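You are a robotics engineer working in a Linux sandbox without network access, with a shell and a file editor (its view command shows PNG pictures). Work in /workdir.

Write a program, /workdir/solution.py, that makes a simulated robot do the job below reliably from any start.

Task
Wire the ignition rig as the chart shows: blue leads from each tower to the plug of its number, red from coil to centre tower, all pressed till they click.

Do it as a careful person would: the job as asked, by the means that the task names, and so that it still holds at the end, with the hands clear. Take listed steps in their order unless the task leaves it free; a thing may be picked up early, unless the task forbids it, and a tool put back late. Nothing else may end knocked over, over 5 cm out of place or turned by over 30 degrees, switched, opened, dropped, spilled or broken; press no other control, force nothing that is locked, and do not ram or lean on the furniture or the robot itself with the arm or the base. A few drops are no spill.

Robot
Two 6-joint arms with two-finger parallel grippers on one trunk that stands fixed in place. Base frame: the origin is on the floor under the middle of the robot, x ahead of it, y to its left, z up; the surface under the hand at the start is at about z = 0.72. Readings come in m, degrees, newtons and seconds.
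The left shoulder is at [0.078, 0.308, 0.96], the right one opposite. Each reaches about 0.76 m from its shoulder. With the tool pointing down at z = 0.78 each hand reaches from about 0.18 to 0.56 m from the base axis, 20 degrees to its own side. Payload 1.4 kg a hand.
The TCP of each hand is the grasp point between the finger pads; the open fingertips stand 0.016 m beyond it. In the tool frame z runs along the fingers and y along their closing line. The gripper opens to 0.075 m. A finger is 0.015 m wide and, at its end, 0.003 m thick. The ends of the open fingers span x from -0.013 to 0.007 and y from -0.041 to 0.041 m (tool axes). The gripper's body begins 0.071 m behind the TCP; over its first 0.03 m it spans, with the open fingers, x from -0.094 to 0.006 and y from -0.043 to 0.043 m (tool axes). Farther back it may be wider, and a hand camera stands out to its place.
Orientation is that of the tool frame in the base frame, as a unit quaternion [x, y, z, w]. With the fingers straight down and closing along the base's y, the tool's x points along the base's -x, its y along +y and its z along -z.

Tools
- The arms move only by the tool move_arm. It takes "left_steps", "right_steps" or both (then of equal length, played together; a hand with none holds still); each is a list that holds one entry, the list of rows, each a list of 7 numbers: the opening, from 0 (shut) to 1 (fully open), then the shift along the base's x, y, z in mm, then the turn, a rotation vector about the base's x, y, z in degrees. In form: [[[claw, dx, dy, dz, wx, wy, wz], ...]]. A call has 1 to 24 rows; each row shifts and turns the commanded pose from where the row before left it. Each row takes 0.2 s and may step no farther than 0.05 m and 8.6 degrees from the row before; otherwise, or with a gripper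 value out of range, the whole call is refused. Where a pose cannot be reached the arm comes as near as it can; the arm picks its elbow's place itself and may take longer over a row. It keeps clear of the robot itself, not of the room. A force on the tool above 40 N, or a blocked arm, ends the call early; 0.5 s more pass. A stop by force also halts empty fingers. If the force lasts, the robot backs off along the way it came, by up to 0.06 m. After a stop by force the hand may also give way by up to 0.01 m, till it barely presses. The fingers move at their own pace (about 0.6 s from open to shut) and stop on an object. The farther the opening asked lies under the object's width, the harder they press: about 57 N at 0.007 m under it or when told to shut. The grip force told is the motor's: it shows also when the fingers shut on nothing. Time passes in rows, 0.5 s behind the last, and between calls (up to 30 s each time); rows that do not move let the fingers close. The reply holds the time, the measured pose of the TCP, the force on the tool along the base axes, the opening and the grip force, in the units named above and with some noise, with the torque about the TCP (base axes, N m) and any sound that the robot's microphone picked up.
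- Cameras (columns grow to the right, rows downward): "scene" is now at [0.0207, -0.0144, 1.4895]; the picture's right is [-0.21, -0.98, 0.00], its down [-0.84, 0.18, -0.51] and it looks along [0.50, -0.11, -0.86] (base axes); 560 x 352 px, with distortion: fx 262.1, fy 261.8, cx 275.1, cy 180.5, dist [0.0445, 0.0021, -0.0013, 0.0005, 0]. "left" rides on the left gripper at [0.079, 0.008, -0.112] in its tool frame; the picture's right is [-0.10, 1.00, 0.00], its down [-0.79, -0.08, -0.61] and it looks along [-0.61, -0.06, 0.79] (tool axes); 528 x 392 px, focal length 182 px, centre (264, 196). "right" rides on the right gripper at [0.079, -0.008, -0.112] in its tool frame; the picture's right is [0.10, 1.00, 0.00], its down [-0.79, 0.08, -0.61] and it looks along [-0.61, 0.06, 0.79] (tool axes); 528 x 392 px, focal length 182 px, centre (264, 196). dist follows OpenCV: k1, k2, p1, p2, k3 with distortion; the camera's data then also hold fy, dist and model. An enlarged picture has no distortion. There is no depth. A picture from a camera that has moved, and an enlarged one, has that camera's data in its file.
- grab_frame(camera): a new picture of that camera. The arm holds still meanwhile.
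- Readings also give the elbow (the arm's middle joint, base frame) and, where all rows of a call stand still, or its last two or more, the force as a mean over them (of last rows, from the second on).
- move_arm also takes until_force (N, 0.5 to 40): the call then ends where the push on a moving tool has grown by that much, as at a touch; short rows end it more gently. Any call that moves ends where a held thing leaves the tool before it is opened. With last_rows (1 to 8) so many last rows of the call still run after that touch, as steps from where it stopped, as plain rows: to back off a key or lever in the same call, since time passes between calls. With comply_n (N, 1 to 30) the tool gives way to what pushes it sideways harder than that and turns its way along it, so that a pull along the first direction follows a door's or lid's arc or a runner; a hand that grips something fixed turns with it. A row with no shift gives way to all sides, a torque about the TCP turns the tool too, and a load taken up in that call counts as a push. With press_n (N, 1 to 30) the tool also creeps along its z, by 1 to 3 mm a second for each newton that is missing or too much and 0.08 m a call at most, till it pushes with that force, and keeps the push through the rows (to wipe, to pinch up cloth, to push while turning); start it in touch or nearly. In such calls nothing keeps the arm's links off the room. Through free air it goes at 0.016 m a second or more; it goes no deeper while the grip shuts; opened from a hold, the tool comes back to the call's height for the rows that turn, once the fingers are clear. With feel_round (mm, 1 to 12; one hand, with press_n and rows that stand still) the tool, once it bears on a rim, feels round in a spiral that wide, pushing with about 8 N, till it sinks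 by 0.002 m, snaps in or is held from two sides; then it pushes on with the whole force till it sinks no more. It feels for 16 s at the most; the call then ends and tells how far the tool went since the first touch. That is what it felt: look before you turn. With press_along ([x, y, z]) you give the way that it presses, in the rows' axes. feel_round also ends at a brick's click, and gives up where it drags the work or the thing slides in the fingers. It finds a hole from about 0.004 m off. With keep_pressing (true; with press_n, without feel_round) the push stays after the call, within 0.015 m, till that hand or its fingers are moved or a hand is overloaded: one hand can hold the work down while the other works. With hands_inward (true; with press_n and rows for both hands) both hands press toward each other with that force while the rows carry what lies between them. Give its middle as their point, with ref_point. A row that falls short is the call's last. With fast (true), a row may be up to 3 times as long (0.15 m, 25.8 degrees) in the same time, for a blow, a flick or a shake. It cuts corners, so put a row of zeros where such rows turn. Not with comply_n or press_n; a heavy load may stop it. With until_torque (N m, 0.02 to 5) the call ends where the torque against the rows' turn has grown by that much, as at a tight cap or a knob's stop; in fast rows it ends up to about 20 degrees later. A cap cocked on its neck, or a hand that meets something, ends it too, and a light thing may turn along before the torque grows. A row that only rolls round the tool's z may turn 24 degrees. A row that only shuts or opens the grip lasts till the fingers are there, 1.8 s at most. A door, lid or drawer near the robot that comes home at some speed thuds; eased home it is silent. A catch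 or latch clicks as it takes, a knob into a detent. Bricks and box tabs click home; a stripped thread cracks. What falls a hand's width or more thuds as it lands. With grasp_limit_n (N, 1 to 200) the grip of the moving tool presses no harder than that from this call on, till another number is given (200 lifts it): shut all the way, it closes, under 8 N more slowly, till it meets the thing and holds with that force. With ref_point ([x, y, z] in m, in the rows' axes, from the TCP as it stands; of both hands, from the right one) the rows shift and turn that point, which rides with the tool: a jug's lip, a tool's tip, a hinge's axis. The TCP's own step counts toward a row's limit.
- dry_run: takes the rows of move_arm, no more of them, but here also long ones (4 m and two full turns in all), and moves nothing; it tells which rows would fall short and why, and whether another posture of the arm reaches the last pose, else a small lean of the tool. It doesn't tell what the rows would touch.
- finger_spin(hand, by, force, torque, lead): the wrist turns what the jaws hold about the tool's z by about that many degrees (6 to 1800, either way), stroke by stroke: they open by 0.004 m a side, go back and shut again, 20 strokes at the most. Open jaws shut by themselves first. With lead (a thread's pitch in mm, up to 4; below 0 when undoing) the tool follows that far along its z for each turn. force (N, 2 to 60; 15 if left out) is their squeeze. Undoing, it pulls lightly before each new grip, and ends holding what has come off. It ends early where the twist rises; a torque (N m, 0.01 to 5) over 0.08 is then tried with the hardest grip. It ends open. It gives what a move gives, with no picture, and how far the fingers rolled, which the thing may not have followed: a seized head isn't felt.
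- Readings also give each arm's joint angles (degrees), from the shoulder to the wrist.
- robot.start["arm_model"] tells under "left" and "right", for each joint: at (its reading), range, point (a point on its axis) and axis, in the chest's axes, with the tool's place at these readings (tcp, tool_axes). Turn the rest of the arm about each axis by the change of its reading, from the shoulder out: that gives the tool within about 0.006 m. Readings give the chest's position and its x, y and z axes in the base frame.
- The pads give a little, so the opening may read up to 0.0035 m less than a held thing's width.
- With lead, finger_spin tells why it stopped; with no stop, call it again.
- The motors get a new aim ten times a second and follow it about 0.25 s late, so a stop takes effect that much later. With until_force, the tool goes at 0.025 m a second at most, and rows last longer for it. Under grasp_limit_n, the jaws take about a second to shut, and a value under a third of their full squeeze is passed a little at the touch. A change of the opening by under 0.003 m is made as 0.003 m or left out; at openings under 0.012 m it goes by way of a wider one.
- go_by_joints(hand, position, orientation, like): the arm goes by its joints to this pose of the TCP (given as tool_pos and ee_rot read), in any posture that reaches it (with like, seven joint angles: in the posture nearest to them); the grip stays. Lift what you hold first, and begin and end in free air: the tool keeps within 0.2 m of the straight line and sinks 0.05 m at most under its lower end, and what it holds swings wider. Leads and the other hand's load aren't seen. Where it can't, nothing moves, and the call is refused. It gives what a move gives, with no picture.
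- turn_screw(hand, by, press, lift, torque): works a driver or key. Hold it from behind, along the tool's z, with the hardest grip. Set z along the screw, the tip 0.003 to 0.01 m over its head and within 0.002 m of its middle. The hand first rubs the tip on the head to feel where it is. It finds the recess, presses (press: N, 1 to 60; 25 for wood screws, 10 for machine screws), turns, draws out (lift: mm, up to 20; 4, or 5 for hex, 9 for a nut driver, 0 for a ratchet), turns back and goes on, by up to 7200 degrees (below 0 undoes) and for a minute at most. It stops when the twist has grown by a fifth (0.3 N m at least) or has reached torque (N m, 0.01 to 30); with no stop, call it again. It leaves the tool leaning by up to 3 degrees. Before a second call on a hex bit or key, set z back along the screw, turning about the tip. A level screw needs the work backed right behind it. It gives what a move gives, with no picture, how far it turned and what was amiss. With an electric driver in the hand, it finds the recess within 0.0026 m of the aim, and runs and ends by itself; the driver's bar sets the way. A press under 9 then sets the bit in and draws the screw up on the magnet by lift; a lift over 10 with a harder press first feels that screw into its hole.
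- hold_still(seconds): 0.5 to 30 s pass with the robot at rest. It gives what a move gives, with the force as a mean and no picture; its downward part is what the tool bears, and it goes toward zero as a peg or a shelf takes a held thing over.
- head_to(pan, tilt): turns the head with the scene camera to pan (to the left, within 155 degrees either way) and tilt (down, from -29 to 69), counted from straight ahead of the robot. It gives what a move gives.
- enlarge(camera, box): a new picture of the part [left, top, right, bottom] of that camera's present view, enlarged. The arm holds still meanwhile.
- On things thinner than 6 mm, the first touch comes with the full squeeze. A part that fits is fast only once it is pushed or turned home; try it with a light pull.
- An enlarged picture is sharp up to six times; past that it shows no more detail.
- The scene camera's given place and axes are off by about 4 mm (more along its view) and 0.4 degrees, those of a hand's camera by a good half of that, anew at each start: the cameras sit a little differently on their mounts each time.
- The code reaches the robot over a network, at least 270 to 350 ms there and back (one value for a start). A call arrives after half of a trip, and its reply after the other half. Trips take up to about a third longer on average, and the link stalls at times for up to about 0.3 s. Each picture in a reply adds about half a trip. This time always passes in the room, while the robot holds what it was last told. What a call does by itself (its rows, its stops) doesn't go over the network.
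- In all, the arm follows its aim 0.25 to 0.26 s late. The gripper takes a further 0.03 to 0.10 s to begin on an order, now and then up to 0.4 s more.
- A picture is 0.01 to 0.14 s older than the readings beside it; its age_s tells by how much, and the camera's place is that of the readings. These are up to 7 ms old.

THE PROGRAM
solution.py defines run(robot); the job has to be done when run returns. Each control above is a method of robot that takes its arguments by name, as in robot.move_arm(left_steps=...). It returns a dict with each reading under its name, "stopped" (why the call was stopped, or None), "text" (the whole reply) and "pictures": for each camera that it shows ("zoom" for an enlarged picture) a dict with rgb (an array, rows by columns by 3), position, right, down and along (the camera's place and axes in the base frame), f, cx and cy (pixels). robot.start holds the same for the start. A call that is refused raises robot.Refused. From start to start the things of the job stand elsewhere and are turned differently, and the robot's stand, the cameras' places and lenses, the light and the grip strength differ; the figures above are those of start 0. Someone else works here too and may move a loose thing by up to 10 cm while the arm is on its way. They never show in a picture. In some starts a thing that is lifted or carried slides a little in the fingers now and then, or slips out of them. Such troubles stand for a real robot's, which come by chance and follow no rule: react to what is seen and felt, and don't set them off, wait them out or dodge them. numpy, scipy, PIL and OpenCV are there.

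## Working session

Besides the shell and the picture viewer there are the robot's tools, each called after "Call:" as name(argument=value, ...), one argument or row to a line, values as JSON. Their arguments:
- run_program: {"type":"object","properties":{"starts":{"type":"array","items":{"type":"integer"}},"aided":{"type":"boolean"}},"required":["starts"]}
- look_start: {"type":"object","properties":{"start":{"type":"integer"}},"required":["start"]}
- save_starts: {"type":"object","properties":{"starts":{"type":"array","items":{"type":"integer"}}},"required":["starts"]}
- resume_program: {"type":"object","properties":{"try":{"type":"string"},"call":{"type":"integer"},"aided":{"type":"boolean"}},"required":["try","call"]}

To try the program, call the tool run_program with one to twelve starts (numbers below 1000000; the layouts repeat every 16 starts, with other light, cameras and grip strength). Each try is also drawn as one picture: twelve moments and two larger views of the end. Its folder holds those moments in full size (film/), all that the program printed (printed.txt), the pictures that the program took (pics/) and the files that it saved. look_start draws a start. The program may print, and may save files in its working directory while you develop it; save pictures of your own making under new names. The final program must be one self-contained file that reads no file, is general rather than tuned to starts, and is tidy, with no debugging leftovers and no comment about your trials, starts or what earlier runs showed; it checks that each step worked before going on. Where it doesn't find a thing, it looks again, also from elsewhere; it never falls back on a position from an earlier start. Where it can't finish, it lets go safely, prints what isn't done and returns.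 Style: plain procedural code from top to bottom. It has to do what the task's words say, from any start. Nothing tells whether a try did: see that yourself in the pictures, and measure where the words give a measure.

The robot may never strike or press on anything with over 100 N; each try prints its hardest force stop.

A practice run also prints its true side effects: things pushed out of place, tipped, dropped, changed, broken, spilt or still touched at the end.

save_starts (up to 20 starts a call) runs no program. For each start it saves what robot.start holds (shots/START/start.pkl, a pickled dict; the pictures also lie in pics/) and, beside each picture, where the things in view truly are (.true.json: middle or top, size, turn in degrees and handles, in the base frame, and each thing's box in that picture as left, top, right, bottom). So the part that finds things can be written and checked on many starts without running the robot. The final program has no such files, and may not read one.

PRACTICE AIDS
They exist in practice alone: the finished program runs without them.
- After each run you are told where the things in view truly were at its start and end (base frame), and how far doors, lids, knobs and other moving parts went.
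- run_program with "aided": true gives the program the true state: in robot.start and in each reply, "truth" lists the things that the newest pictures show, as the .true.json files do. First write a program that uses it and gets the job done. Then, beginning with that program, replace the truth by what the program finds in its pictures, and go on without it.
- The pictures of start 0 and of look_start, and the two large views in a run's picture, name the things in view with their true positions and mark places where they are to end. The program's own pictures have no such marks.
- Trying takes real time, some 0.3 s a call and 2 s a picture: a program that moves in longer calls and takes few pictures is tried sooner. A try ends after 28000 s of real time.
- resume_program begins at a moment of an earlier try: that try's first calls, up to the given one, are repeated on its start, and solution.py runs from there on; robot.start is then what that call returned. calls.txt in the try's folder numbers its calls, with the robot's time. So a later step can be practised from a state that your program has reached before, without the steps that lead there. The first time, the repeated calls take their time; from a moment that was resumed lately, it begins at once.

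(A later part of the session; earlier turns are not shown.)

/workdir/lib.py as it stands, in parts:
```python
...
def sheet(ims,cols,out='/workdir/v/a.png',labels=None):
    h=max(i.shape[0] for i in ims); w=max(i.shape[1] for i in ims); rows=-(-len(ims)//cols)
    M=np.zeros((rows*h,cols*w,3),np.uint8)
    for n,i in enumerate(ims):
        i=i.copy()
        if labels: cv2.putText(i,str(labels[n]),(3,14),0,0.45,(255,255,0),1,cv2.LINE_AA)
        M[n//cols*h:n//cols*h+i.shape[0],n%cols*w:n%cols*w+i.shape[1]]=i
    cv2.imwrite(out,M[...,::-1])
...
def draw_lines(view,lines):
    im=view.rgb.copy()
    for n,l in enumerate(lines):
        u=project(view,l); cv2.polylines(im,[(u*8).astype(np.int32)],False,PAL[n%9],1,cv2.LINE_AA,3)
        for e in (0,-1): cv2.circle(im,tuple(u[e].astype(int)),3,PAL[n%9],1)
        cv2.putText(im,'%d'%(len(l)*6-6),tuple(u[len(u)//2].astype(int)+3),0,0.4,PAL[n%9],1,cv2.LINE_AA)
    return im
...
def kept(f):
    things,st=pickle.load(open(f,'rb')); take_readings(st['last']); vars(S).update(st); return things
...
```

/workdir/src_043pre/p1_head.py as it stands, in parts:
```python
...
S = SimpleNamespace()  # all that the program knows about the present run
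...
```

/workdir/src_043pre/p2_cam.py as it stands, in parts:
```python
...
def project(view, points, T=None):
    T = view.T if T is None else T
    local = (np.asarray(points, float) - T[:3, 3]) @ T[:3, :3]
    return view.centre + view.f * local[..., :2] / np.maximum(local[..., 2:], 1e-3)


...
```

```bash
cd /workdir; cat src/p9_seat.py
```

```text
# ---------------------------------------------------------------- pressing the boots in

PIN_LENGTH = PIN_TIP[2] - BARREL_BASE
HOVER = 0.022
PUSHES = (6, 11, 15, 19, 22, 25, 28, 31, 34, 36)  # newtons


def winding(T, toward):
    """By what angle a cable from the fingers toward a point misses the hand's body and the boot that they hold."""
    way = unit(((toward - T[..., :3, 3])[..., None, :] @ T[..., :3, :3])[..., 0, :])
    angles = np.radians(np.arange(50, 226, 12))
    return np.arccos((way[..., :1] * np.sin(angles) + way[..., 2:] * np.cos(angles)).max(-1).clip(-1, 1))


def cable_gaps(tools, boots):
    """What the cable between two boots has to spare: in its length, and in keeping off the tools that hold them."""
    ends = [carry(B, TAIL_END - [0.03, 0, 0]) for B in boots]
    gaps = [CABLE_LENGTH - 0.1 - norm(ends[0] - ends[1])]
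    for T, end in zip(tools, ends[::-1]):
        gaps.append(0.04 * (winding(T, end) - 0.7))
        gaps.append(0.5 * (sight_gap(*ends, carry(T, HAND_BALLS[:, :3]), HAND_BALLS[:, 3]) - 0.015 - 0.3 * gaps[0]))
    return gaps


def carrying(plan):
    """The gaps that the held boots and their cable need on a way."""
    def gaps(q):
        tools = [forward(hand, q[hand]) for hand in S.held]
        boots = [T @ held for T, held in zip(tools, S.held.values())]
        return ([bench_distance(carry(B, PIN_TIP)) - 0.025 for B in boots]
                + cable_gaps(tools, boots + [S.plugged[name] for name in plan.names if name in S.plugged]))
    return gaps


def strained():
    """Whether the cable pulls hard on the hands that hold its boots."""
    forces = [np.array(S.last[hand + "_force"]) for hand in S.held]
    return norm(forces[0] - forces[1]) > 30 and norm(forces).min() > 12 if len(forces) == 2 else any(norm(force) > 26 for force in forces)


def over_socket(hand, name, angle, height):
    """The tool's pose that has the pin's tip at a height over a socket."""
    return shifted(seated(name, angle), (PIN_LENGTH + height) * UP) @ inverse(S.held[hand])


def waiting_posture(hand, own, busy):
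    """Where a hand can wait with its boot while the other works at the pose busy: cost and joint angles."""
    other, count = OTHER[hand], 6000
    shifts = S.random.normal(size=(count, 3)) * [0.08, 0.08, 0.05] + [0, 0.05 * SIDE[hand], 0.07]
    turns = S.random.normal(0, 0.45, (count, 3))
    T = pose(rotation(turns) @ own[:3, :3], own[:3, 3] + shifts)
    q, low = joints_for(hand, T), shifted(busy, -HOVER * UP)
    spare, *clear = cable_gaps([T, low], [T @ S.held[hand], low @ S.held[other]])
    cost = (2 * norm(shifts) + 0.4 * norm(turns) + 60 * np.maximum(0.025 - spare, 0) + 12 * np.maximum(spare - 0.05, 0)
            + 60 * np.maximum(0.012 - np.array(clear), 0).sum(0)
            + 20 * np.maximum(0.12 - np.minimum(joint_room(hand, q), np.nan_to_num(q[:, 2]) - 0.35), 0)
            + 60 * np.maximum(0.05 - bench_distance(carry(T @ S.held[hand], PIN_TIP)), 0))
    index = np.argsort(cost)[:900]
    index = index[cost[index] < 20]
    if not len(index):
        return np.inf, np.full(6, np.nan)
    q, cost = q[index], cost[index]
    gaps = [room_gaps(hand, q, 0.01).min(1), strand_gap(hand, q, 0.01) + 0.015]
    for way in (busy, shifted(busy, -(HOVER + PIN_LENGTH) * UP), backed(shifted(busy, -HOVER * UP), 0.04)):
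        posture = joints_for(other, way)
        if not np.isnan(posture).any():
            gaps.append(arms_gap(hand, q, 0.01, posture, RELEASE_OPENING))
    gap = np.min(gaps, 0)
    cost = cost + 80 * np.maximum(0.04 - gap, 0) + 99 * (gap < 0.01)
    return cost.min(), q[cost.argmin()]


def bear(hand, point, aim, upright, forces):
    """Aim the soft joints so that a point of the tool exerts the forces, one to a row. Gives the new aim."""
    q = joints_for(hand, pose(upright, carry(read_pose(hand), point) - upright @ point))
    goals = forward(hand, q + np.asarray(forces) @ yielding(hand, q, point).T)
    if np.isnan(goals).any():
        return aim
    rows = 1 + int(norm(rotvec(goals[0, :3, :3] @ aim[:3, :3].T)) / 0.05)
    stopped = play({hand: list(between(aim, goals[0], np.arange(1, rows + 1) / rows)) + list(goals[1:])}, aim)
    return read_pose(hand) if stopped else goals[-1]


def pushing(force, rocking=0.0):
    """The forces of a push straight down; a sideways force that goes round once frees a pin that sticks."""
    return np.vstack([np.zeros(3), rocking * heading(np.linspace(0, 2 * np.pi, 7 if rocking else 0)), np.zeros((2, 3))]) - force * UP


def push_to_click(hand, point, aim, forces, limit):
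    """Push harder step by step, till the click or till the force read passes the limit, and ease off. Gives whether it came."""
    clicks, start, upright = S.clicks, carry(read_pose(hand), point), read_pose(hand)[:3, :3]
    for force in forces:
        aim = bear(hand, point, aim, upright, pushing(force, 2.0 * (force > 12)))
        gone = carry(read_pose(hand), point) - start
        say('   push', force, (gone * 1000).round(1), F(hand).round())
        if S.clicks > clicks or S.last["stopped"] or norm(S.last[hand + "_force"]) > limit or norm(gone[:2]) > 0.006 + 0.0004 * force:
            break
    bear(hand, point, aim, upright, pushing(0))
    return S.clicks > clicks


def pull_out(hand, name):
    """Draw the held boot up and clear of a socket, pulling harder while it sticks. Gives whether it came."""
    aim, tip, force = read_pose(hand), carry(S.held[hand], PIN_TIP), 0
    upright, height, stops = aim[:3, :3], (carry(tool(hand), tip) - socket_place(name))[2], 0
    for _ in range(20):
        before, pops = height, S.pops
        aim = bear(hand, tip, aim, upright, pushing(-force))
        height = (carry(tool(hand), tip) - socket_place(name))[2]
        say('   pull', force, round(1000 * height, 1), F(hand).round(), opening(hand))
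        stops += bool(S.last["stopped"])
        if height > 0.0008 * force - 0.003 or not holds_boot(hand) or stops == 2:
            break
        force = 5 if S.pops > pops or height > before + 0.012 else min(force + 4, 38)
    bear(hand, tip, aim, upright, pushing(0))
    return holds_boot(hand) and height > -0.003 and not glide({hand: shifted(tool(hand), 0.03 * UP)}, 0.05)


def inched(hand, point, shifts):
    """Poses (as read) that shift a point of the tool by shoulder and elbow alone, as the soft wrist sticks in small moves."""
    now = read_pose(hand)
    q = np.tile(read_joints(hand, now), (len(shifts), 1))
    return forward(hand, reach_for(hand, q, carry(now, point) + shifts, point))


def inch(hand, point, shift):
    return play({hand: inched(hand, point, np.outer(eased(1 + int(norm(shift) / 0.005)), shift))})


def pin_view(hand, hole):
    return look(hand, np.vstack([hole, carry(tool(hand) @ S.held[hand], np.array([PIN_TIP, TAIL_END, BOOT_TOP]))]), 0.017)


def sight_pin(hand, colour, hole, reach):
    """Find the held boot's pin anew, and a socket's hole in the same picture. Gives the hole, or None."""
    view = pin_view(hand, hole)
    shift, share = centre_pin(view, colour, tool(hand) @ S.held[hand])
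    B = shifted(tool(hand) @ S.held[hand], shift * (share > 0.55))
    S.held[hand] = inverse(tool(hand)) @ B
    found, score = find_hole(view, hole, reach, [B])
    keep('pin', view, B, found)
    say('   pin', ((carry(B, PIN_TIP) - found) * 1000).round(1), 'read', ((carry(B, PIN_TIP) - hole) * 1000).round(1), round(score, 2), round(share, 2))
    return found if score > 0.3 else None


def pin_miss(view, B, hole):
    """By how much a pin that was set down missed the hole (None if it went in behind the near rim), and the hole in this picture."""
    found, score = find_hole(view, hole, 0.007, [B])
    tip, centre = carry(B, PIN_TIP), found if score > 0.3 else hole
    sight = unit(tip - view.T[:3, 3])
    miss, ahead = tip - centre - sight * (tip - centre)[2] / sight[2], unit(sight * [1, 1, 0])
    beyond, aside = -dot(miss, ahead), norm(np.cross(miss, ahead))
    rim = centre - 0.0041 * ahead + np.outer([-0.0006, 0, 0.0006], np.cross(UP, ahead))
    on_rim = sample(colours(view)["yellow"], project(view, rim)).mean() > 0.5
    hidden = sample(colours(view)["yellow"], project(view, tip + 0.0007 * unit(B[:3, 2] - sight * dot(sight, B[:3, 2])))) < 0.5
    lined_up = beyond - max(aside, 0.0005) > (0.0015 if hidden else 0.0025) and aside < 0.002
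    sunk = (tip - hole)[2] < -0.0075 and hidden and (lined_up or (score < 0.3 and aside < 0.004))
    keep('pin', view, B, found)
    say('   land u %.1f v %.1f z %.1f' % (1000 * dot(miss, ahead), 1000 * np.cross(ahead, miss)[2], 1000 * (tip - centre)[2]), round(score, 2), 'brass %.1f' % (not hidden), ((tip - hole) * 1000).round(1), 'rim' * int(on_rim), 'cover %.0f' % (100 * cable_over(view, centre, 0.0078, [B])))
    return None if norm((tip - hole)[:2]) < 0.0065 and (sunk or (lined_up and not on_rim)) else miss, centre


def enter(hand, name, plan):
    """Steer the held pin over a socket and set it down, till it goes in. Gives the hole's place and the arm's aim, or None."""
    hole, seen, landings = socket_place(name), False, 0
    bias = 0.001 * unit((camera_now(hand)[:3, 3] - hole) * [1, 1, 0])
    for step in range(20):
        found = sight_pin(hand, plan.colour, hole, 0.006 if seen else 0.012)
        if found is not None:
            hole, seen = found, True
        if landings == 6 or (step >= 2 and not seen) or not holds_boot(hand):
            plan.barred += not seen
            break
        tip = carry(S.held[hand], PIN_TIP)
        way = hole + bias - carry(tool(hand), tip)
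        if seen and way[2] > -0.012 and norm(way[:2]) < 0.0035:
            path = inched(hand, tip, np.vstack([way * [1, 1, 0.3], way * [1, 1, 0.7], way, way - 0.003 * UP]))
            if play({hand: path}):
                break
            upright = path[-1][:3, :3]
            aim = bear(hand, tip, path[-1], upright, np.vstack([np.outer([-2, -4], UP), pushing(min(7 + 1.5 * landings, 11), 1.5)]))
            view, B = pin_view(hand, hole), tool(hand) @ S.held[hand]
            miss, centre = pin_miss(view, B, hole)
            covered = cable_over(view, centre, 0.0078, [B], 0.004 if miss is None else 1.0) > 0.045 * 1.5 ** plan.covered
            if miss is None and not covered:
                return hole, aim
            bear(hand, tip, aim, upright, pushing(0))
            if covered:
                say('COVERED')
                plan.covered += 1
                plan.barred += 1
                break
            bias, landings = bias - 0.45 * miss / max(norm(miss) / 0.0045, 1), landings + 1
            way = np.maximum(hole - carry(tool(hand), tip), 0) * UP + 0.002 * UP
        if inch(hand, tip, way + 0.007 * UP):
            break
    return None


def shut_empty(hand):
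    """Shut the fingers on nothing, drawing farther back as long as they catch something. They stay open otherwise."""
    for _ in range(2):
        if opening(hand) > 0.002:
            set_grip(hand, 0.0)
        if opening(hand) < 0.002:
            return True
        say('   caught', opening(hand))
        let_go(hand, TAKE_OPENING, 0.03)
    return False


def pressing_pose(hand, name, B):
    """The best way to set a corner of the shut fingertips on a boot's top: its cost, the tool's pose and the corner."""
    leans, tilts = (a.ravel() for a in np.meshgrid(np.radians([-30, -15, 0, 15, 30]), np.radians([12, 20, 30])))
    R = seated(name, HEADINGS)[:, None, :3, :3] @ turn(0, leans) @ turn(1, -tilts)
    corners = np.broadcast_to(np.c_[0 * leans + 0.004, 0.0025 * np.sign(leans), 0 * leans + 0.016], R.shape[:-1])
    T = pose(R, carry(B, BOOT_TOP) - dot(R, corners[..., None, :]))
    q = np.nan_to_num(joints_for(hand, T))
    gap = arms_gap(hand, q, 0.0, joints(OTHER[hand]), opening(OTHER[hand]))
    cost = (pressing_costs(hand, T, corners, 0.0) + 5 * leans ** 2 + 0.5 * norm(q - joints(hand)) + 80 * np.maximum(0.035 - gap, 0)
            + S.random.uniform(0, 0.3, gap.shape))
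    return cost.min(), T.reshape(-1, 4, 4)[cost.argmin()], corners.reshape(-1, 3)[cost.argmin()]


def press_home(hand, name, colour, B):
    """Press a boot that stands in its socket home with the shut fingertips.

    Gives whether it clicked, or None where the boot is not there.
    """
    cost, T, corner = pressing_pose(hand, name, B)
    say('press', name, round(cost, 1))
    shut_empty(hand)
    if cost > 50 or not travel({hand: joints_for(hand, shifted(T, 0.035 * UP))}, 0.1) or not shut_empty(hand):
        return False
    glide({hand: shifted(T, 0.015 * UP)}, 0.05)
    clicked = False
    for step in range(8):
        views = boot_views(hand, B, 0.016)
        spread = np.array([0.002 if step else 0.004] * 2 + [0.002, 0.06, 0.06, 0.15])
        found, shares, _ = fit_boot(views, colour, B, spread, spread)
        keep('hand', views, found)
        if shares.max() < 0.25 and max(find_hole(view, socket_place(name), 0.007)[1] for view in views) > 0.45:
            say('   top gone', shares.round(2))
            clicked = None
            break
        if shares[0] > 0.17:
            sight = found[:3, 3] - views[0].T[:3, 3]
            B = shifted(found, sight * (B[2, 3] - found[2, 3]) / sight[2])
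        way = carry(B, BOOT_TOP) - carry(tool(hand), corner)
        say('   top', shares.round(2), (-way * 1000).round(1))
        if way[2] > -0.009 and norm(way[:2]) < 0.002 + 0.0004 * step:
            path = inched(hand, corner, np.outer(eased(4), way - 0.004 * UP))
            clicked = not play({hand: path}) and push_to_click(hand, corner, path[-1], PUSHES, 37)
            break
        if inch(hand, corner, way + max(-way[2] - 0.008, 0.005) * UP):
            break
    glide({hand: shifted(T, 0.035 * UP)}, 0.06)
    return clicked


def insert(hand, name, angle, plan):
    """Put the held boot's pin into a socket and press till it clicks. Gives whether the boot is left there."""
    S.unclicked.discard(name)
    for _ in range(2):
        T, clicks = over_socket(hand, name, angle, HOVER), S.clicks
        if glide({hand: T}, 0.05) or not holds_boot(hand) or strained():
            return False
        settle(hand, T, carry(S.held[hand], PIN_TIP), 0.005, 2)
        say('   hover', np.degrees(rotvec(tool(hand)[:3, :3] @ T[:3, :3].T)).round(1), F(hand).round(), 'q3 %.0f' % np.degrees(joints(hand)[2]))
        hole, aim = enter(hand, name, plan) or (None, None)
        say('ENTER', aim is not None)
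        if aim is not None:
            tip = carry(S.held[hand], PIN_TIP)
            can_press = pressing_pose(hand, name, seated(name, angle))[0] < 50
            clicked = push_to_click(hand, tip, aim, PUSHES[1:5 if can_press else None], 28 if can_press else 36) or S.clicks > clicks
            offset = carry(tool(hand), tip) - hole
            say('   eased', clicked, (offset * 1000).round(1), F(hand).round())
            if clicked or (offset[2] < -0.0065 and norm(offset[:2]) < 0.0075):
                let_go(hand, RELEASE_OPENING, 0.06)
                B = shifted(seated(name, angle), max(PIN_LENGTH + offset[2], 0.003) * UP)
                for _ in range(3):
                    if clicked is False:
                        clicked = press_home(hand, name, plan.colour, B)
                plan.barred += clicked is False
                if clicked is False and not draw_out([hand], name, shifted(seated(name, angle), 0.003 * UP)):
                    S.unclicked.add(name)
                    return True
                return bool(clicked)
        if not pull_out(hand, name) or not measure_grip(hand, plan.colour, 0.0012) or aim is None:
            break
    return False


def approach(plan, best):
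    """Bring one held boot over its socket; the other hand, if it holds one too, waits nearby. Gives the hand and whether it got there."""
    hover = {hand: over_socket(hand, best.sockets[hand], best.angles[hand], HOVER) for hand in S.held}
    first = {hand: 0.4 * hand_costs(plan, hand)[0, best.index[0], way] for hand, way in zip(SIDE, best.index[1:])}
    for hand in best.anew:
        hover[hand] = shifted(seated(best.sockets[hand], best.angles[hand]), 0.07 * UP) @ GRIPS[grip_costs(plan, hand).argmin()]
    stops = S.stops
    for most_lack in (0.005, 0.007, 0.012, 0.02) if len(S.held) == 2 else (0.02,):
        hand, goals = next(iter(S.held)), {}
        if len(S.held) == 2:
            waits = {hand: waiting_posture(hand, hover[hand], hover[OTHER[hand]]) for hand in SIDE}
            hand = max(SIDE, key=lambda hand: (hand not in best.anew, waits[hand][0] + first[hand]))
            goals[OTHER[hand]] = waits[OTHER[hand]][1]
            first[hand] -= 2
            say('waits', {h: round(w[0], 1) for h, w in waits.items()})
        goals[hand] = joints_for(hand, shifted(hover[hand], 0.015 * UP))
        arrived = travel(goals, 0.12, carrying(plan), most_lack)
        if arrived or S.stops > stops:
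            break
    return hand, arrived


def seat_boot(plan):
    """Press in one of the held boots, or let go of one where both are held too awkwardly."""
    best = best_seating(plan)
    share, angles = best.sockets, best.angles
    if len(best.anew) == 2:
        say('both anew')
        give_up(S.random.choice(best.anew))
        return
    hand, arrived = approach(plan, best)
    name, covered, barred = share[hand], plan.covered, plan.barred
    say('seat', hand, name, {h: np.degrees(t).round() for h, t in angles.items()}, 'cost %.1f' % best.cost, np.degrees(rotvec(S.held[hand][:3, :3].T)).round())
    if arrived and not strained() and holds_boot(hand) and measure_grip(hand, plan.colour, 0.0012):
        cost = heading_costs(plan)
        if cost[best.index] > cost.min() + 2 or hand in best_seating(plan).anew:
            return
        if insert(hand, name, angles[hand], plan):
            S.plugged[name], plan.regrips, plan.covered, plan.barred = seated(name, angles[hand]), 0, 0, 0
            rest(hand)
            return
        plan.barred = max(plan.barred, barred + 0.6)
    say('seat failed', arrived, strained(), [F(h).round() for h in S.held])
    apart = off_heading(angles[hand])
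    plan.failed[name] += 1 + 4 * (apart < 0.9) if plan.covered > covered else 3 + 5 * (apart < 0.4)
    if hand not in S.held:
        rest(hand)
    elif strained() and (not retrace() or strained()):
        give_up(hand)
```

```bash
cd /workdir; ls -t t1*.py | head -8; cat lg.sh; for r in "038 67" "040 85" "042 104"; do echo == $r; ./lg.sh $r | grep -E "JOB|take lost|take tangled|Not done|EMPTY|pick missed" | tail -28 | cut -c1-110 | tr '\n' ';' | cut -c1-1800; echo; done
```

```text
t161.py
t160.py
t159.py
t158.py
t157.py
t120.py
t156.py
t155.py
#!/bin/bash
D='   boot |checkpoint|   follow|   grip|heard|first touch'
grep -v -E "${3:-$D}" /workdir/runs/$1_start$2/log.txt | sed -E 's/ cpu[0-9]*\]/]/; s/ +/ /g; s/np.float64\(([^)]*)\)/\1/g; s/stopped in row [0-9]+ \([a-z]+ hand\)//; s/; the commanded pose.*//' | tr -d "'" | cut -c1-130
== 038 67
[49 128s] JOB (tower 1, plug 1);[332 672s] JOB (tower 2, plug 2);[709 1316s] JOB (tower 5, plug 5);[881 1674s] JOB (tower 6, plug 6);[1130 2186s] JOB (tower 3, plug 3);[1559 2936s] JOB (tower 4, plug 4);[1621 3061s] take lost;[1647 3114s] take lost;[1685 3189s] take lost;[1741 3311s] take lost;[1766 3370s] take lost;[1793 3417s] take lost;[1891 3624s] take tangled;[1923 3704s] take lost;[1951 3754s] take lost;[1977 3803s] take lost;[2067 3993s] take lost;[2093 4040s] take lost;[2185 4251s] take lost;[2210 4298s] take lost;

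== 040 85
[71 170s] JOB ((tower 1, plug 1), blue);[271 572s] JOB ((tower 2, plug 2), blue);[503 990s] JOB ((tower 5, plug 5), blue);[744 1453s] JOB ((tower 6, plug 6), blue);[1010 2002s] JOB ((tower 6, plug 6), blue);[1233 2386s] JOB ((coil, centre tower), red);[1296 2561s] JOB ((coil, centre tower), red);[1350 2724s] JOB ((coil, centre tower), red);[1600 3183s] JOB ((tower 3, plug 3), blue);[1738 3542s] JOB ((tower 3, plug 3), blue);[1992 4034s] JOB ((tower 4, plug 4), blue);[1995 4042s] take lost;[2086 4241s] pick missed;[2120 4307s] JOB None;[2214 4505s] JOB ((tower 4, plug 4), blue);[2217 4512s] take lost;[2322 4733s] JOB ((tower 4, plug 4), blue);[2325 4739s] take lost;[2444 4999s] JOB None;[2550 5215s] JOB None;[2653 5426s] JOB None;

== 042 104
[360 757s] JOB ((tower 2, plug 2), blue);[592 1222s] JOB ((tower 5, plug 5), blue);[836 1708s] JOB ((tower 6, plug 6), blue);[1034 2103s] JOB ((coil, centre tower), red);[1211 2447s] JOB ((tower 3, plug 3), blue);[1549 3124s] JOB ((tower 4, plug 4), blue);[1552 3139s] take lost;[1668 3434s] JOB ((tower 4, plug 4), blue);[1671 3442s] take lost;[1764 3658s] pick missed;[1787 3704s] pick missed;[1810 3751s] JOB None;[1912 3970s] JOB None;[2001 4166s] pick missed;[2024 4215s] JOB None;[2115 4411s] JOB ((tower 4, plug 4), blue);[2118 4423s] take lost;[2217 4672s] pick missed;[2241 4721s] pick missed;[2264 4764s] JOB None;[2348 4937s] pick missed;[2369 4979s] pick missed;[2380 4999s] JOB None;[2461 5176s] pick missed;[2499 5247s] pick missed;[2511 5271s] JOB None;[2604 5471s] JOB ((tower 4, plug 4), blue);[2607 5477s] take lost;
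```

```bash
cd /workdir; for f in $(ls -t t1*.py | head -4); do echo "#### $f"; cat $f | head -50; done; cat lib.py | head -60
```

```text
#### t161.py
import glob,re
for f in sorted(glob.glob('runs/03[6-9]_start*/log.txt')+glob.glob('runs/04[02]_start*/log.txt')):
    s=''
    for l in open(f):
        if '] JOB None' in l: s+=' N'
        elif '] JOB' in l: s+=' '+(re.search(r'tower (\d)',l) or 'rr')[1]
        elif 'take lost' in l: s+='L'
        elif 'take tangled' in l: s+='t'
        elif 'take in the way' in l: s+='w'
        elif 'take no grip' in l: s+='g'
        elif 'pick missed' in l: s+='m'
        elif 'EMPTY' in l: s+='E'
        elif 'TIME' in l: s+=' TIME'
    if re.search('L|N|m',s): print(f[5:-8],s,l.split()[1])
#### t160.py
from lib import *
for f in ['runs/042_start96/keep_0813_hand.pkl','runs/042_start96/keep_0804_hand.pkl','runs/040_start86/keep_0092_hand.pkl']:
    kept(f); ql,qr=joints('left'),joints('right')
    a,ra=arm_balls('left',ql,opening('left')); b,rb=arm_balls('right',qr,opening('right'))
    g=norm(a[:,None]-b)-ra[:,None]-rb
    print(f,[(int(i),int(j),round(g[i,j],3)) for i,j in zip(*np.unravel_index(np.argsort(g,None)[:6],g.shape))],'links',g[-8:].min(1).round(3), len(ra))
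#### t159.py
from lib import *
import re
rows=[]
for d in sorted(glob.glob('runs/04[02]_start*')):
    log=open(d+'/log.txt').read().split('\n')
    grips={int(l[1:].split()[0]) for l in log if re.search(r'\]    (grip|again)',l)}
    for f in sorted(glob.glob(d+'/keep_*_hand.pkl')):
        n=int(f.split('keep_')[1][:4])
        if n not in grips: continue
        kept(f); ql,qr=joints('left'),joints('right')
        a,ra=arm_balls('left',ql,opening('left')); b,rb=arm_balls('right',qr,opening('right'))
        g=norm(a[:,None]-b)-ra[:,None]-rb; nf=2*len(FINGER_BALLS)
        body=g[nf:,nf:]; i,j=np.unravel_index(body.argmin(),body.shape)
        links=min(g[-8:].min(),g[:,-8:].min())
        rows.append((links,body.min(),arms_gap('left',ql,opening('left'),qr,opening('right'),0.02),f[5:-9],i,j))
pickle.dump(rows,open('t159.pkl','wb'))
for k in range(3):
    rows.sort(key=lambda r:r[k]); print(len(rows),np.percentile([r[k] for r in rows],[0.5,1,2,5,10,25]))
    for r in rows[:14]: print('   %.3f %.3f %.3f'%r[:3],r[3:])
#### t158.py
from lib import *
for f in sorted(glob.glob('runs/042_start96/keep_08[01]*.pkl'))+sorted(glob.glob('runs/040_start86/keep_009[2-3]*.pkl')):
    kept(f); ql,qr=joints('left'),joints('right')
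    print(f[5:],np.degrees(ql).round(),'room %.2f'%joint_room('left',ql),'arms %.3f'%arms_gap('left',ql,opening('left'),qr,opening('right')),'room %.3f'%room_gaps('left',ql,0.03).min(),room_gaps('left',ql,0.03).argmin(), 'unfold %.2f'%(np.arccos(np.cos(ql[4])*np.sin(ql[5]))))
import pickle,glob,json,sys,time,os
for _f in sorted(glob.glob('/workdir/src/p[1-9]_*.py')): exec(compile(open(_f).read(),_f,'exec'))
np.set_printoptions(precision=4,suppress=True,linewidth=200)
def state(path):
    d,more=pickle.load(open(glob.glob('/workdir/runs/'+path+'*.pkl')[0],'rb')); take_readings(d['last']); vars(S).update(d); return more
def pic(f,cam):
    f=glob.glob('/workdir/runs/'+f+'*.png')[0]
    c=json.load(open(f[:-4]+'.json')); c['rgb']=cv2.imread(f)[...,::-1].copy(); return make_view(cam,c)
def draw_boot(view,T,k=2,half=0.04,size=400,im=None):
    pts,nr,sh=boot_outline(unit(T[:3,3]-view.T[:3,3])@T[:3,:3])
    c=project(view,T[:3,3]); k=size/(2*half*view.f/depth(view,T[:3,3]))
    M=np.array([[k,0,size/2-k*c[0]],[0,k,size/2-k*c[1]]])
    im=cv2.warpAffine(view.rgb,M,(size,size),flags=cv2.INTER_CUBIC)
    im=(255*(im/255.)**0.7).astype(np.uint8)
    for p,cl in zip(project(view,carry(T,pts[sh])),OUTLINE_COLOUR[sh]):
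        u=M@np.r_[p,1]; cv2.circle(im,(int(u[0]*8),int(u[1]*8)),9,[(0,255,0),(255,0,255),(255,255,0)][cl],-1,cv2.LINE_AA,3)
    return im
def sheet(ims,cols,out='/workdir/v/a.png',labels=None):
    h=max(i.shape[0] for i in ims); w=max(i.shape[1] for i in ims); rows=-(-len(ims)//cols)
    M=np.zeros((rows*h,cols*w,3),np.uint8)
    for n,i in enumerate(ims):
        i=i.copy()
        if labels: cv2.putText(i,str(labels[n]),(3,14),0,0.45,(255,255,0),1,cv2.LINE_AA)
        M[n//cols*h:n//cols*h+i.shape[0],n%cols*w:n%cols*w+i.shape[1]]=i
    cv2.imwrite(out,M[...,::-1])
PAL=[(255,255,0),(0,255,0),(255,0,255),(0,255,255),(255,128,0),(255,255,255),(128,255,128),(255,128,128),(0,0,0)]
def draw_lines(view,lines):
    im=view.rgb.copy()
    for n,l in enumerate(lines):
        u=project(view,l); cv2.polylines(im,[(u*8).astype(np.int32)],False,PAL[n%9],1,cv2.LINE_AA,3)
        for e in (0,-1): cv2.circle(im,tuple(u[e].astype(int)),3,PAL[n%9],1)
        cv2.putText(im,'%d'%(len(l)*6-6),tuple(u[len(u)//2].astype(int)+3),0,0.4,PAL[n%9],1,cv2.LINE_AA)
    return im
def F(h): return np.array(S.last[h+"_force"])
def kept(f):
    things,st=pickle.load(open(f,'rb')); take_readings(st['last']); vars(S).update(st); return things
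def keep(*a): pass
def say(*a):
    if os.environ.get("SAY"): print(*a)
```

```bash
cd /workdir; python3 t161.py; grep -n "S.missed" src/p*.py | cut -c1-190; cat src/p9_swing.py | sed -n '/^def put_down/,/^def [a-z_]*(/p'; sed -n '/^def pinch_cable/,/^def fetch/p' src/p6_pick.py; cat t157.py; cat t120.py
```

```text
038_start62  1 2t 5 6wwLL 3 4t r 4111s
038_start63  1 2 5 6 3 4wwL rt 4419s
038_start66  1ttwt 2tLt 5 6t 3tEE 4 r 5L TIME 4507s
038_start67  1w 2 5 6ww 3 4LLLLLLtLLLwLLwLL TIME 4503s
038_start68  1 2 5 6 3 4wttLwLt r 4348s
038_start71  1 2t 5 6 3g 4wwLg TIME 4501s
039_start73  1 2 rt r 5 6tm 6 6 3 4 4078s
039_start74  1t 1t 1t 1L 1t 1t 1 2t 2 rg 5t r 5 6t 6 TIME 4800s
039_start76  1 2 5 6 rt 3tm rt rLE 1 3 4mm N TIME 4807s
039_start77  1 2 5 6 rL r 3 TIME 4801s
039_start83 m 1wmm 1 2 5 6 6 r 3 4 4028s
040_start84  1 2g r 2 5g 5m 6 3 4 4564s
040_start85  1 2 5 6 6 rw rw r 3 3 4Lm N 4L 4L N N N TIME 5601s
040_start90  1t 1tm 1 2 5 6m r 3 4 4899s
040_start91  1 2 5 6 r 3 3m 4 4805s
042_start100  1 2 5 6 rL rmm 3 4E 3 5485s
042_start103  1m 2 5m 6 6 r 3 4 4516s
042_start104  1t 1 2 5 6 r 3 4L 4Lmm N Nm N 4Lmm Nmm Nmm N 4L TIME 5605s
042_start96 m 1t 1m 2 5 6 r 3 4 3952s
042_start97  1w 1 2 5 6 3 3m r 4 4544s
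042_start98  1 2 5w r 5m 6tm 6 3 4 4369s
src/p3_move.py:284:    S.missed, S.unclicked = [], set()
src/p6_pick.py:40:    cost = cost + 1.5 * sum(norm(line[k] - place) < 0.025 for place in S.missed)
src/p6_pick.py:122:    S.missed.append(T[:3, 3])
src/p6_pick.py:152:                cost += 10 + 5 * sum(norm(line - place).min() < 0.015 for place in S.missed)
src/p8_air.py:40:    care = {"until_force": min(20 + 6 * len(S.missed), 39)} if S.plugged or on_rig(start) else {}
src/p8_air.py:44:    S.missed.append(start)
src/p9_wire.py:225:                S.missed, S.tangles = [], 0
def put_down(hand, anchor):
    """Let go of a lead that is plugged at its other end, or else lay it on the table."""
    if anchor is None:
        lay_down(hand)
    else:
        come_away(hand)
def pinch_cable(pick):
    """Pinch a cable, after a close look at where it lies now, and lift it a little. Gives whether the hand has it."""
    hand, T = pick.hand, pick.pose
    rest(OTHER[hand])
    S.claw[hand] = PICK_OPENING
    if not travel({hand: joints_for(hand, backed(T, 0.055))}):
        return False
    glide({hand: backed(T, 0.035)})
    settle(hand, backed(T, 0.035), tolerance=0.002)
    points = pick.cables[norm(pick.cables - T[:3, 3]) < 0.04]
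    view = look(hand, points, 0.02)
    steps = np.arange(-0.01, 0.0101, 0.001)
    shifts = (steps[:, None, None] * T[:3, 1] + steps[::2, None] * T[:3, 0]).reshape(-1, 3)
    score = cable_score([view], [ridge(view, pick.colour)], points + shifts[:, None]).clip(-0.2).mean(1)
    k = (score - 2000 * dot(shifts, shifts)).argmax()
    if score[k] > 0.3:
        T = shifted(T, shifts[k] * [1, 1, 0])
        settle(hand, backed(T, 0.02), tolerance=0.0015)
        glide({hand: T}, 0.04, until_force=20)
        set_grip(hand, 0.0)
        if holds_cable(hand):
            glide({hand: shifted(T, pick.lift * UP)}, 0.04)
        if holds_cable(hand):
            return True
        set_grip(hand, PICK_OPENING)
    S.missed.append(T[:3, 3])
    glide({hand: backed(T, 0.055)})
    return False


def lifting_costs(line, others):
    """For each point of a loose cable, how poor a place it is to lift the lead by."""
    from_end = STEP * np.minimum(np.arange(len(line)), np.arange(len(line))[::-1])
    off_place = np.abs(from_end - 0.04) if S.tangles % 3 == 2 else np.maximum(0.11 - from_end, 0)  # a hook that is lifted first sheds its load
    boots = np.vstack([boot_places(other) for other in [line] + others])
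    return (450 * np.minimum(off_place, 0.11) ** 2 + 60 * np.maximum(0.04 - norm(line[:, None] - boots).min(1), 0)
            + 99 * (norm(line[:, None] - S.strands) < 0.009).any(1))


def pick_options(found, colour_costs, region):
    """The ways to pick up one of the traced cables within a region, for the colours that are wanted."""
    options = []
    for colour, colour_cost in colour_costs.items():
        for line in found[colour]:
            others = [other for lines in found.values() for other in lines if other is not line]
            doubtful = within_reach(line, colour)
            surely_loose = np.sum(~doubtful) > 9
            if len(line) <= (10 if colour == "blue" else 22) or (not surely_loose and is_plugged(line)):
                continue
            cost, hand, T = best_pinch(line, others, lifting_costs(line, others) + 99 * ~region(line) + 2.0 * doubtful)
            cost += colour_cost + sum(cover_cost(other, line) for other in others) + 12 * max(0.27 - STEP * len(line), 0)
            cost += 1.5 * S.tangles * S.random.random() - 7.5 * (norm(line[:, None, :2] - S.in_the_way[:, :2]) < 0.045).any()
            if surely_loose:
                cost -= 1.2 * on_rig(line).max() + 3.2 * on_rig(line).mean()
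            else:
                cost += 10 + 5 * sum(norm(line - place).min() < 0.015 for place in S.missed)
            if cost < 50:
                options.append(SimpleNamespace(cost=cost, hand=hand, pose=T, colour=colour, line=line, lift=0.03,
                                               cables=np.vstack(found[colour])))
    return options


def options_around(centre, colour_costs):
    """Look at a patch of the bench. Gives the ways to pick up a lead there."""
    looker = min(SIDE, key=lambda hand: norm(centre[:2] - [0.06, 0.3 * SIDE[hand]]))
    views = survey(looker, centre, PATCH)

    def in_patch(points):
        return (np.abs(points[..., :2] - centre[:2]) < PATCH + 0.03).all(-1) & (points[..., 2] > TABLE_Z) & (points[..., 2] < 0.9)

    found = {colour: trace_cables(views, colour, in_patch) for colour in COLOURS}
    options = pick_options(found, colour_costs, in_patch)
    keep('pick', views, found, options)
    say('options', to_rig(centre)[:2].round(2), [(o.colour[0], round(o.cost, 1)) for o in options])
    return options


def unexplained_cable(view, colour, known):
    """The places on the bench before which a scene picture shows other cable than the known one, and whether it may be plugged."""
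    pixels = loose_pixels(view, colour, known)
    pixels = pixels[bench_distance(at_height(view, pixels, TABLE_Z + 0.01)) > -0.04]
    doubtful = np.any([within_reach(at_height(view, pixels, z), colour) for z in np.arange(0.73, 0.9, 0.02)], 0)
    return at_height(view, pixels, TABLE_Z + 0.01), doubtful


def patch_to_search(colour_costs, side, searched):
    """The middle of the least searched patch with the most loose cable, above all on the rig and on one side of it."""
    rest(*SIDE)
    view = look("scene", carry(rig_pose(), [[x, y, TABLE_Z] for x in (-0.2, 0.35) for y in (-0.4, 0.45)]), 0.0)
    seen = {colour: unexplained_cable(view, colour, S.strands) for colour in COLOURS}
    S.loose = np.vstack([places[~doubtful | ~on_rig(places).astype(bool)] for places, doubtful in seen.values()])
    S.seen_before = np.vstack([unexplained_cable(view, colour, S.strands[:0])[0] for colour in COLOURS])
    keep('patch', view, seen)
    if len(S.in_the_way) and not searched:
        return np.r_[S.in_the_way[:, :2].mean(0), TABLE_Z + 0.005]
    centres = np.array([(x, y) for x in np.arange(-0.04, 0.2, 0.03) for y in np.arange(-0.26, 0.29, 0.03)])
    amount = 30 * np.abs(centres[:, 1])
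    for colour, cost in colour_costs.items():
        places, doubtful = seen[colour]
        spots = to_rig(places)[:, :2]
        weight = np.where(doubtful, 0.1, 1 + 8 * on_rig(places) * (not searched) + (spots[:, 1] * side > 0)) * np.exp(-0.5 * cost)
        amount = amount + np.exp(-(((spots - centres[:, None]) / (0.8 * PATCH)) ** 4).sum(-1)) @ weight
    for place in searched:
        amount = amount * (1 - 0.85 * np.exp(-(norm((centres - to_rig(place)[:2]) / [0.3, 0.2])) ** 2))
    return carry(rig_pose(), np.r_[centres[amount.argmax()], TABLE_Z + 0.005])


def fetch(colour_costs, side):
from t120 import *
import traceback
os.environ['SAY']='1'
_say=lib.say
lib.say=lambda *a: None if str(a[0]).startswith('   swivel?') or str(a[0]).startswith('   way') else _say(*a)
def load(f):
    views,lines=kept(glob.glob('runs/'+f+'_rig*')[0]); mock(); S.plans={}
    lib.survey=lambda *a: views; lib.look=lambda *a: views[0]
for f,n in (('042_start106/keep_2826',4),('040_start85/keep_1010',6),('042_start97/keep_1553',3),('042_start103/keep_1055',6)):
    load(f); print('==',f)
    lib.swivel=lambda *a: print('SWIVEL',a)
    plan=make_plan(('tower %d'%n,'plug %d'%n),'blue'); plan.failed['tower %d'%n]+=1
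    t=time.time(); make_room(plan); print(round(time.time()-t,1))
for f,answers in (('042_start100/keep_2659',[True]),('042_start100/keep_2659',[False]*9),('042_start104/keep_2034',[False]*9),('042_start102/keep_1953',[None,False,False]),('042_start106/keep_2239',[])):
    load(f); print('==',f, 'pops',S.pops)
    it=iter(answers)
    lib.press_home=lambda hand,name,*a: (print('PRESS',hand,name),next(it))[1]
    lib.unplug=lambda name: print('UNPLUG',name)
    inspect(); press_loose(); print(S.unclicked,S.pops,len(S.plugged))
# offline smoke test with a mock robot: drag_aside on rig keeps
from lib import *
import lib
os.environ['SAY']='1'
def mock():
    def call(name,**a):
        last=dict(S.last); last['stopped']=None
        for h in SIDE:
            if h+'_steps' in a:
                T=read_pose(h).copy()
                for r in a[h+'_steps'][0]:
                    T=pose(rotation(np.radians(r[4:]))@T[:3,:3],T[:3,3]+np.array(r[1:4])/1000)
                    last[h+'_opening']=max(r[0]*FULL_OPENING,0.0046)
                last[h+'_tool_pos']=T[:3,3]; last[h+'_ee_rot']=Rotation.from_matrix(T[:3,:3]).as_quat()
        take_readings(last); return last
    lib.call=call; S.unclicked=set()
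    for k,v in dict(plans={},roots={},proud={},seen_before=np.zeros((0,3))).items():
        if not hasattr(S,k): setattr(S,k,v)
if __name__=='__main__':
  ims=[];lab=[]
  for a in sys.argv[1:]:
    r,s,n=a.split(':')
    f=min(glob.glob(f'runs/{r}_start{s}/keep_*_rig.pkl'),key=lambda f:abs(int(f.split('keep_')[1][:4])-int(n)))
    views,lines=kept(f); mock()
    lib.survey=lambda *a: views; lib.look=lambda *a: views[0]
    t=time.time(); views,lines,covered=inspect(); print(a,covered,round(time.time()-t,1))
    got={}
    lib.keep=lambda tag,*th: got.__setitem__(tag,th)
    for name in covered[:1]:
        t=time.time(); print(' ->',drag_aside(views,name),round(time.time()-t,1))
        if 'drag' in got:
            _,found,T=got['drag']
            for v in views[:3]:
                im=draw_lines(v,[l for c,l in found]); 
                for p in (project(v,carry(T,FINGERTIPS)) if T is not None else []): cv2.circle(im,tuple(p.astype(int)),2,(0,255,0),-1)
                c=project(v,socket_place(name)).astype(int); im=cv2.getRectSubPix(im,(200,200),(float(c[0]),float(c[1])))
                ims.append((255*(cv2.resize(im,(330,330),interpolation=cv2.INTER_CUBIC)/255.)**0.7).astype(np.uint8)); lab.append(a+name)
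  sheet(ims,3,labels=lab)
```

```bash
cd /workdir; for r in 038_start67 040_start85 042_start104; do ls runs/$r | grep rig | tail -6 | tr '\n' ' '; echo; done; ./lg.sh 038 67 | awk -F'[][ ]' '$2>=1559 && $2<=1800' | head -50
```

```text
keep_0881_rig.pkl keep_1130_rig.pkl keep_1468_rig.pkl keep_1497_rig.pkl keep_1528_rig.pkl keep_1559_rig.pkl 
keep_2131_rig.pkl keep_2241_rig.pkl keep_2350_rig.pkl keep_2454_rig.pkl keep_2560_rig.pkl keep_2664_rig.pkl 
keep_2034_rig.pkl keep_2147_rig.pkl keep_2274_rig.pkl keep_2390_rig.pkl keep_2521_rig.pkl keep_2632_rig.pkl 
[1559 2936s] inspect [300, 306, 288, 294, 96, 108, 96, 204, 42, 144] [] {t1: -25, p1: 70, t2: -155, p2: -35, p5: -150, t5: 125, p6
[1559 2936s] JOB (tower 4, plug 4)
[1570 2959s] options []
[1570 2959s] pick [-0.01 0.04 0.725] None
[1581 2983s] options [(b, 0.2)]
[1593 3003s] pick [-0.04 0.1599 0.7251] None
[1605 3027s] options [(b, 8.1), (b, 4.4)]
[1618 3055s] pick [0.08 0.04 0.725] (left, blue)
[1619 3058s] STOP : the force on the tool changed by as much as was asked; the commanded
[1619 3058s] retrace 16 91
[1620 3060s] retrace 1 91
[1621 3061s] take lost
[1636 3092s] options [(b, 0.4)]
[1644 3105s] pick [-0.01 0.04 0.725] (right, blue)
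[1645 3111s] STOP : the force on the tool passed its limit at 40 N (the readings are fro
[1645 3111s] retrace 26 89
[1646 3113s] retrace 1 89
[1647 3114s] take lost
[1660 3138s] options []
[1660 3138s] pick [0.02 0.04 0.725] None
[1672 3163s] options [(b, 4.6)]
[1682 3182s] pick [-0.04 0.16 0.7251] (left, blue)
[1683 3186s] STOP : the force on the tool passed its limit at 40 N (the readings are fro
[1683 3186s] retrace 8 71
[1684 3188s] retrace 1 71
[1685 3189s] take lost
[1699 3214s] options []
[1699 3214s] pick [0.0199 0.0399 0.725 ] None
[1711 3241s] options [(b, -1.5)]
[1717 3259s] pick [-0.04 0.16 0.725] None
[1729 3286s] options [(b, 11.8)]
[1738 3303s] pick [ 0.14 -0.02 0.725] (right, blue)
[1739 3308s] STOP : the force on the tool passed its limit at 45 N (the readings are fro
[1739 3308s] retrace 26 89
[1740 3310s] retrace 2 89
[1741 3311s] take lost
[1754 3338s] options [(b, -3.8), (b, 5.3)]
[1763 3359s] pick [0.02 0.04 0.725] (right, blue)
[1764 3366s] STOP : the force on the tool passed its limit at 40 N (the readings are fro
[1764 3366s] retrace 58 128
[1765 3368s] retrace 0 128
[1766 3370s] take lost
[1779 3391s] options [(b, 3.5)]
[1790 3410s] pick [0.02 0.07 0.725] (right, blue)
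[1791 3414s] STOP : the force on the tool passed its limit at 46 N (the readings are fro
[1791 3414s] retrace 14 86
[1792 3415s] retrace 1 86
[1793 3417s] take lost
```

```bash
cd /workdir; cat > t162.py <<'E'
from lib import *
ims=[];lab=[]
for f,later in (('038_start67/keep_1559_rig','038_start67/keep_17[89]*'),('040_start85/keep_1992_rig','040_start85/keep_2350_rig'),('040_start85/keep_2350_rig','040_start85/keep_2350_rig'),('042_start104/keep_2147_rig','042_start104/keep_2147_rig')):
    kept(sorted(glob.glob('runs/'+later+'*'))[-1]); missed=np.array(S.missed)
    views,lines=kept(glob.glob('runs/'+f+'*')[0])
    print(f,len(missed),{n:round(cKDTree(l).query(missed)[0].mean(),3) for n,l in lines.items() if len(l)})
    v=views[0]; im=draw_lines(v,[l for l in lines.values() if len(l)>1])
    for p in project(v,missed): cv2.circle(im,tuple(p.astype(int)),5,(255,0,0),2)
    ims.append((255*(cv2.resize(im,(760,560),interpolation=cv2.INTER_CUBIC)/255.)**0.7).astype(np.uint8)); lab.append(f)
sheet(ims,2,labels=lab)
E
python3 t162.py
```

```text
Traceback (most recent call last):
  File "/workdir/t162.py", line 4, in <module>
    kept(sorted(glob.glob('runs/'+later+'*'))[-1]); missed=np.array(S.missed)
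         ~~~~~~~~~~~~~~~~~~~~~~~~~~~~~~~~~~~~^^^^
IndexError: list index out of range
```

View /workdir/v/a.png

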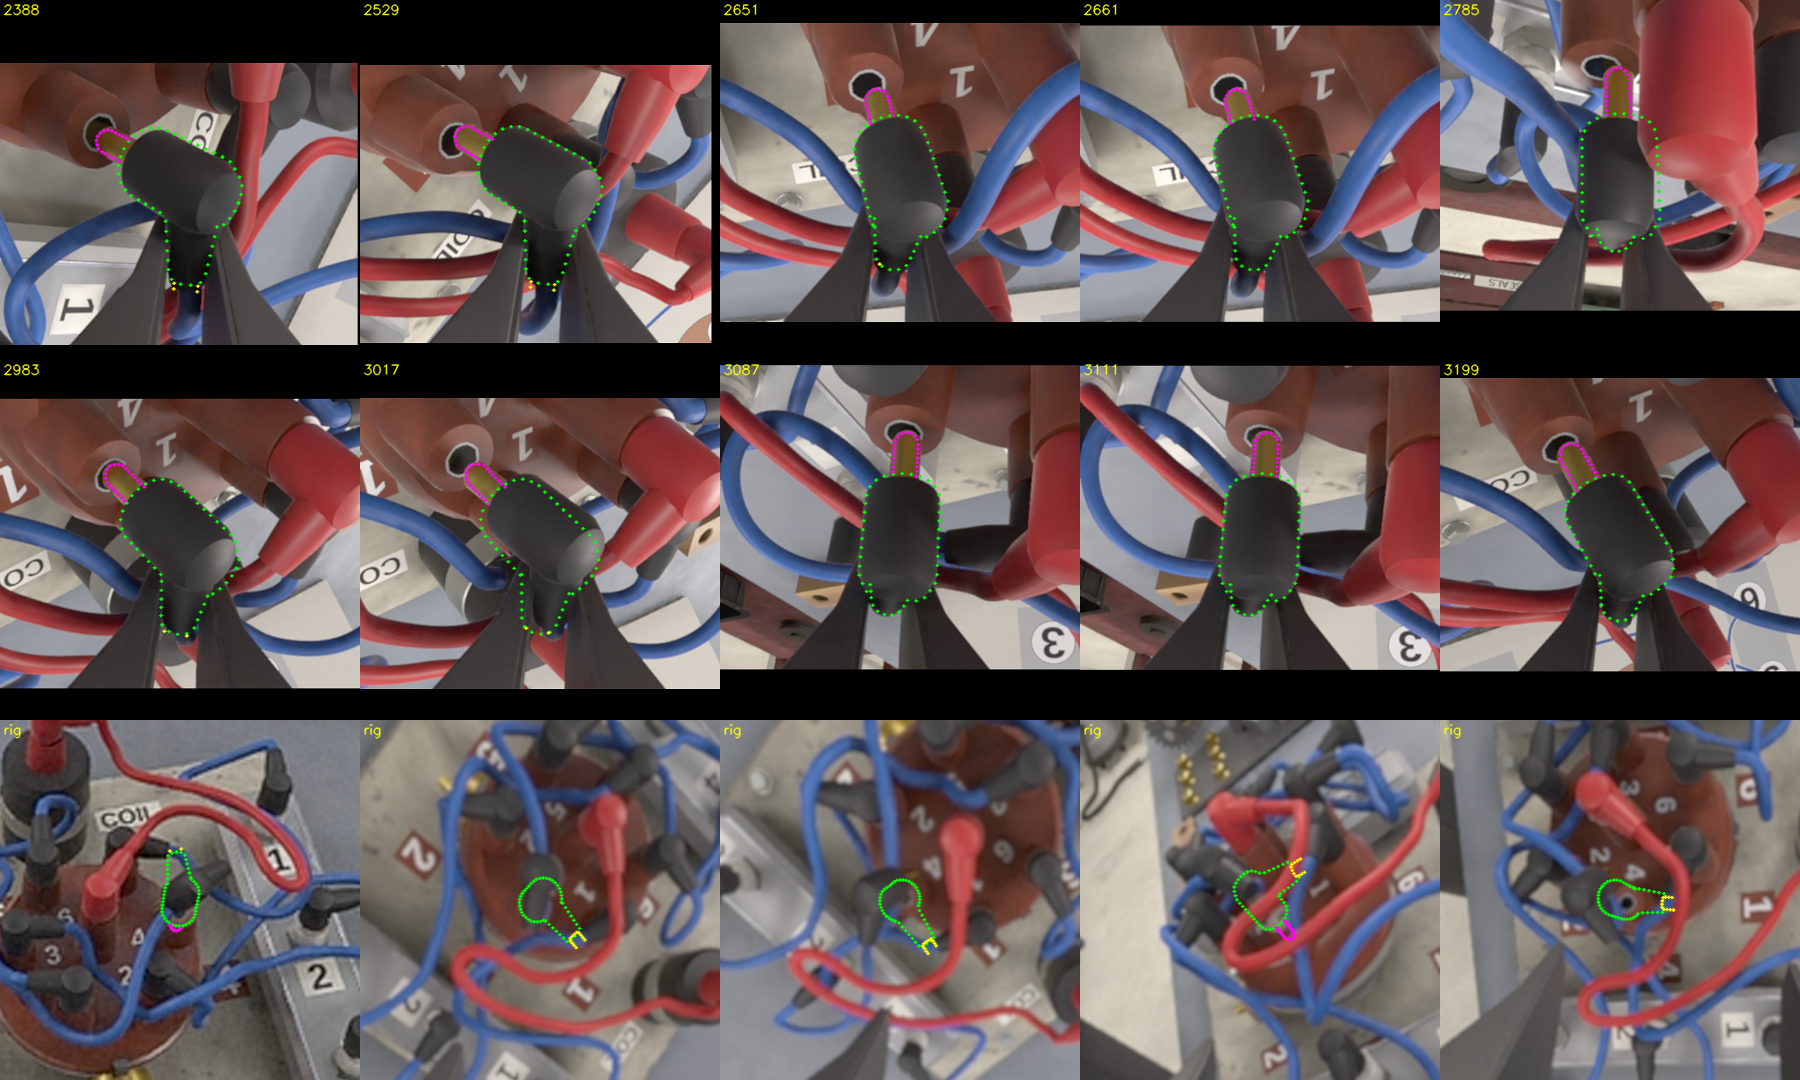

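```bash
cd /workdir; sed -i "s#keep_17\[89\]\*#keep_1[78]#" t162.py; ls runs/038_start67 | grep -E "keep_1[6-9]" | tr '\n' ' '; python3 t162.py
```

```text
keep_1605_pick.pkl keep_1636_pick.pkl keep_1660_pick.pkl keep_1672_pick.pkl keep_1699_pick.pkl keep_1711_pick.pkl keep_1729_pick.pkl keep_1754_pick.pkl keep_1779_pick.pkl keep_1806_pick.pkl keep_1818_pick.pkl keep_1831_pick.pkl keep_1843_pick.pkl keep_1870_pick.pkl keep_1891_air.pkl keep_1911_pick.pkl keep_1936_pick.pkl keep_1965_pick.pkl keep_1990_pick.pkl 038_start67/keep_1559_rig 8 {'tower 1': np.float64(0.104), 'plug 1': np.float64(0.12), 'tower 2': np.float64(0.096), 'plug 2': np.float64(0.097), 'plug 5': np.float64(0.09), 'tower 5': np.float64(0.088), 'plug 6': np.float64(0.089), 'tower 6': np.float64(0.092), 'plug 3': np.float64(0.15), 'tower 3': np.float64(0.086)}Traceback (most recent call last):
  File "/workdir/t162.py", line 5, in <module>
    views,lines=kept(glob.glob('runs/'+f+'*')[0])
                     ~~~~~~~~~~~~~~~~~~~~~~~~^^^
IndexError: list index out of range
```

View /workdir/v/a.png

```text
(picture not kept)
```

```bash
cd /workdir; sed -i "s#('040_start85/keep_1992_rig','040_start85/keep_2350_rig'),#('042_start104/keep_2632_rig','042_start104/keep_2632_rig'),#; s#round(cKDTree(l).query(missed)\[0\].mean(),3)#int(1000*cKDTree(l).query(missed)[0].mean())#" t162.py; python3 t162.py && ls -la v/a.png
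```

```text
038_start67/keep_1559_rig 8 {'tower 1': 103, 'plug 1': 120, 'tower 2': 95, 'plug 2': 96, 'plug 5': 89, 'tower 5': 88, 'plug 6': 89, 'tower 6': 92, 'plug 3': 150, 'tower 3': 85}
042_start104/keep_2632_rig 1 {'plug 1': 20, 'tower 1': 24, 'plug 2': 72, 'tower 2': 18, 'plug 5': 157, 'tower 5': 119, 'tower 6': 63, 'plug 6': 69, 'coil': 109, 'centre tower': 102, 'tower 3': 63, 'plug 3': 59}
040_start85/keep_2350_rig 2 {'tower 1': 144, 'plug 1': 155, 'plug 2': 123, 'tower 2': 126, 'tower 5': 48, 'plug 5': 48, 'tower 6': 77, 'plug 6': 15, 'coil': 161, 'centre tower': 103, 'plug 3': 120, 'tower 3': 64}
042_start104/keep_2147_rig 1 {'plug 1': 99, 'tower 1': 118, 'plug 2': 18, 'tower 2': 117, 'plug 5': 110, 'tower 5': 209, 'tower 6': 170, 'plug 6': 249, 'coil': 221, 'centre tower': 214, 'tower 3': 249, 'plug 3': 72}
-rw-r--r-- 1 agent agent 2518663 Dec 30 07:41 v/a.png
```

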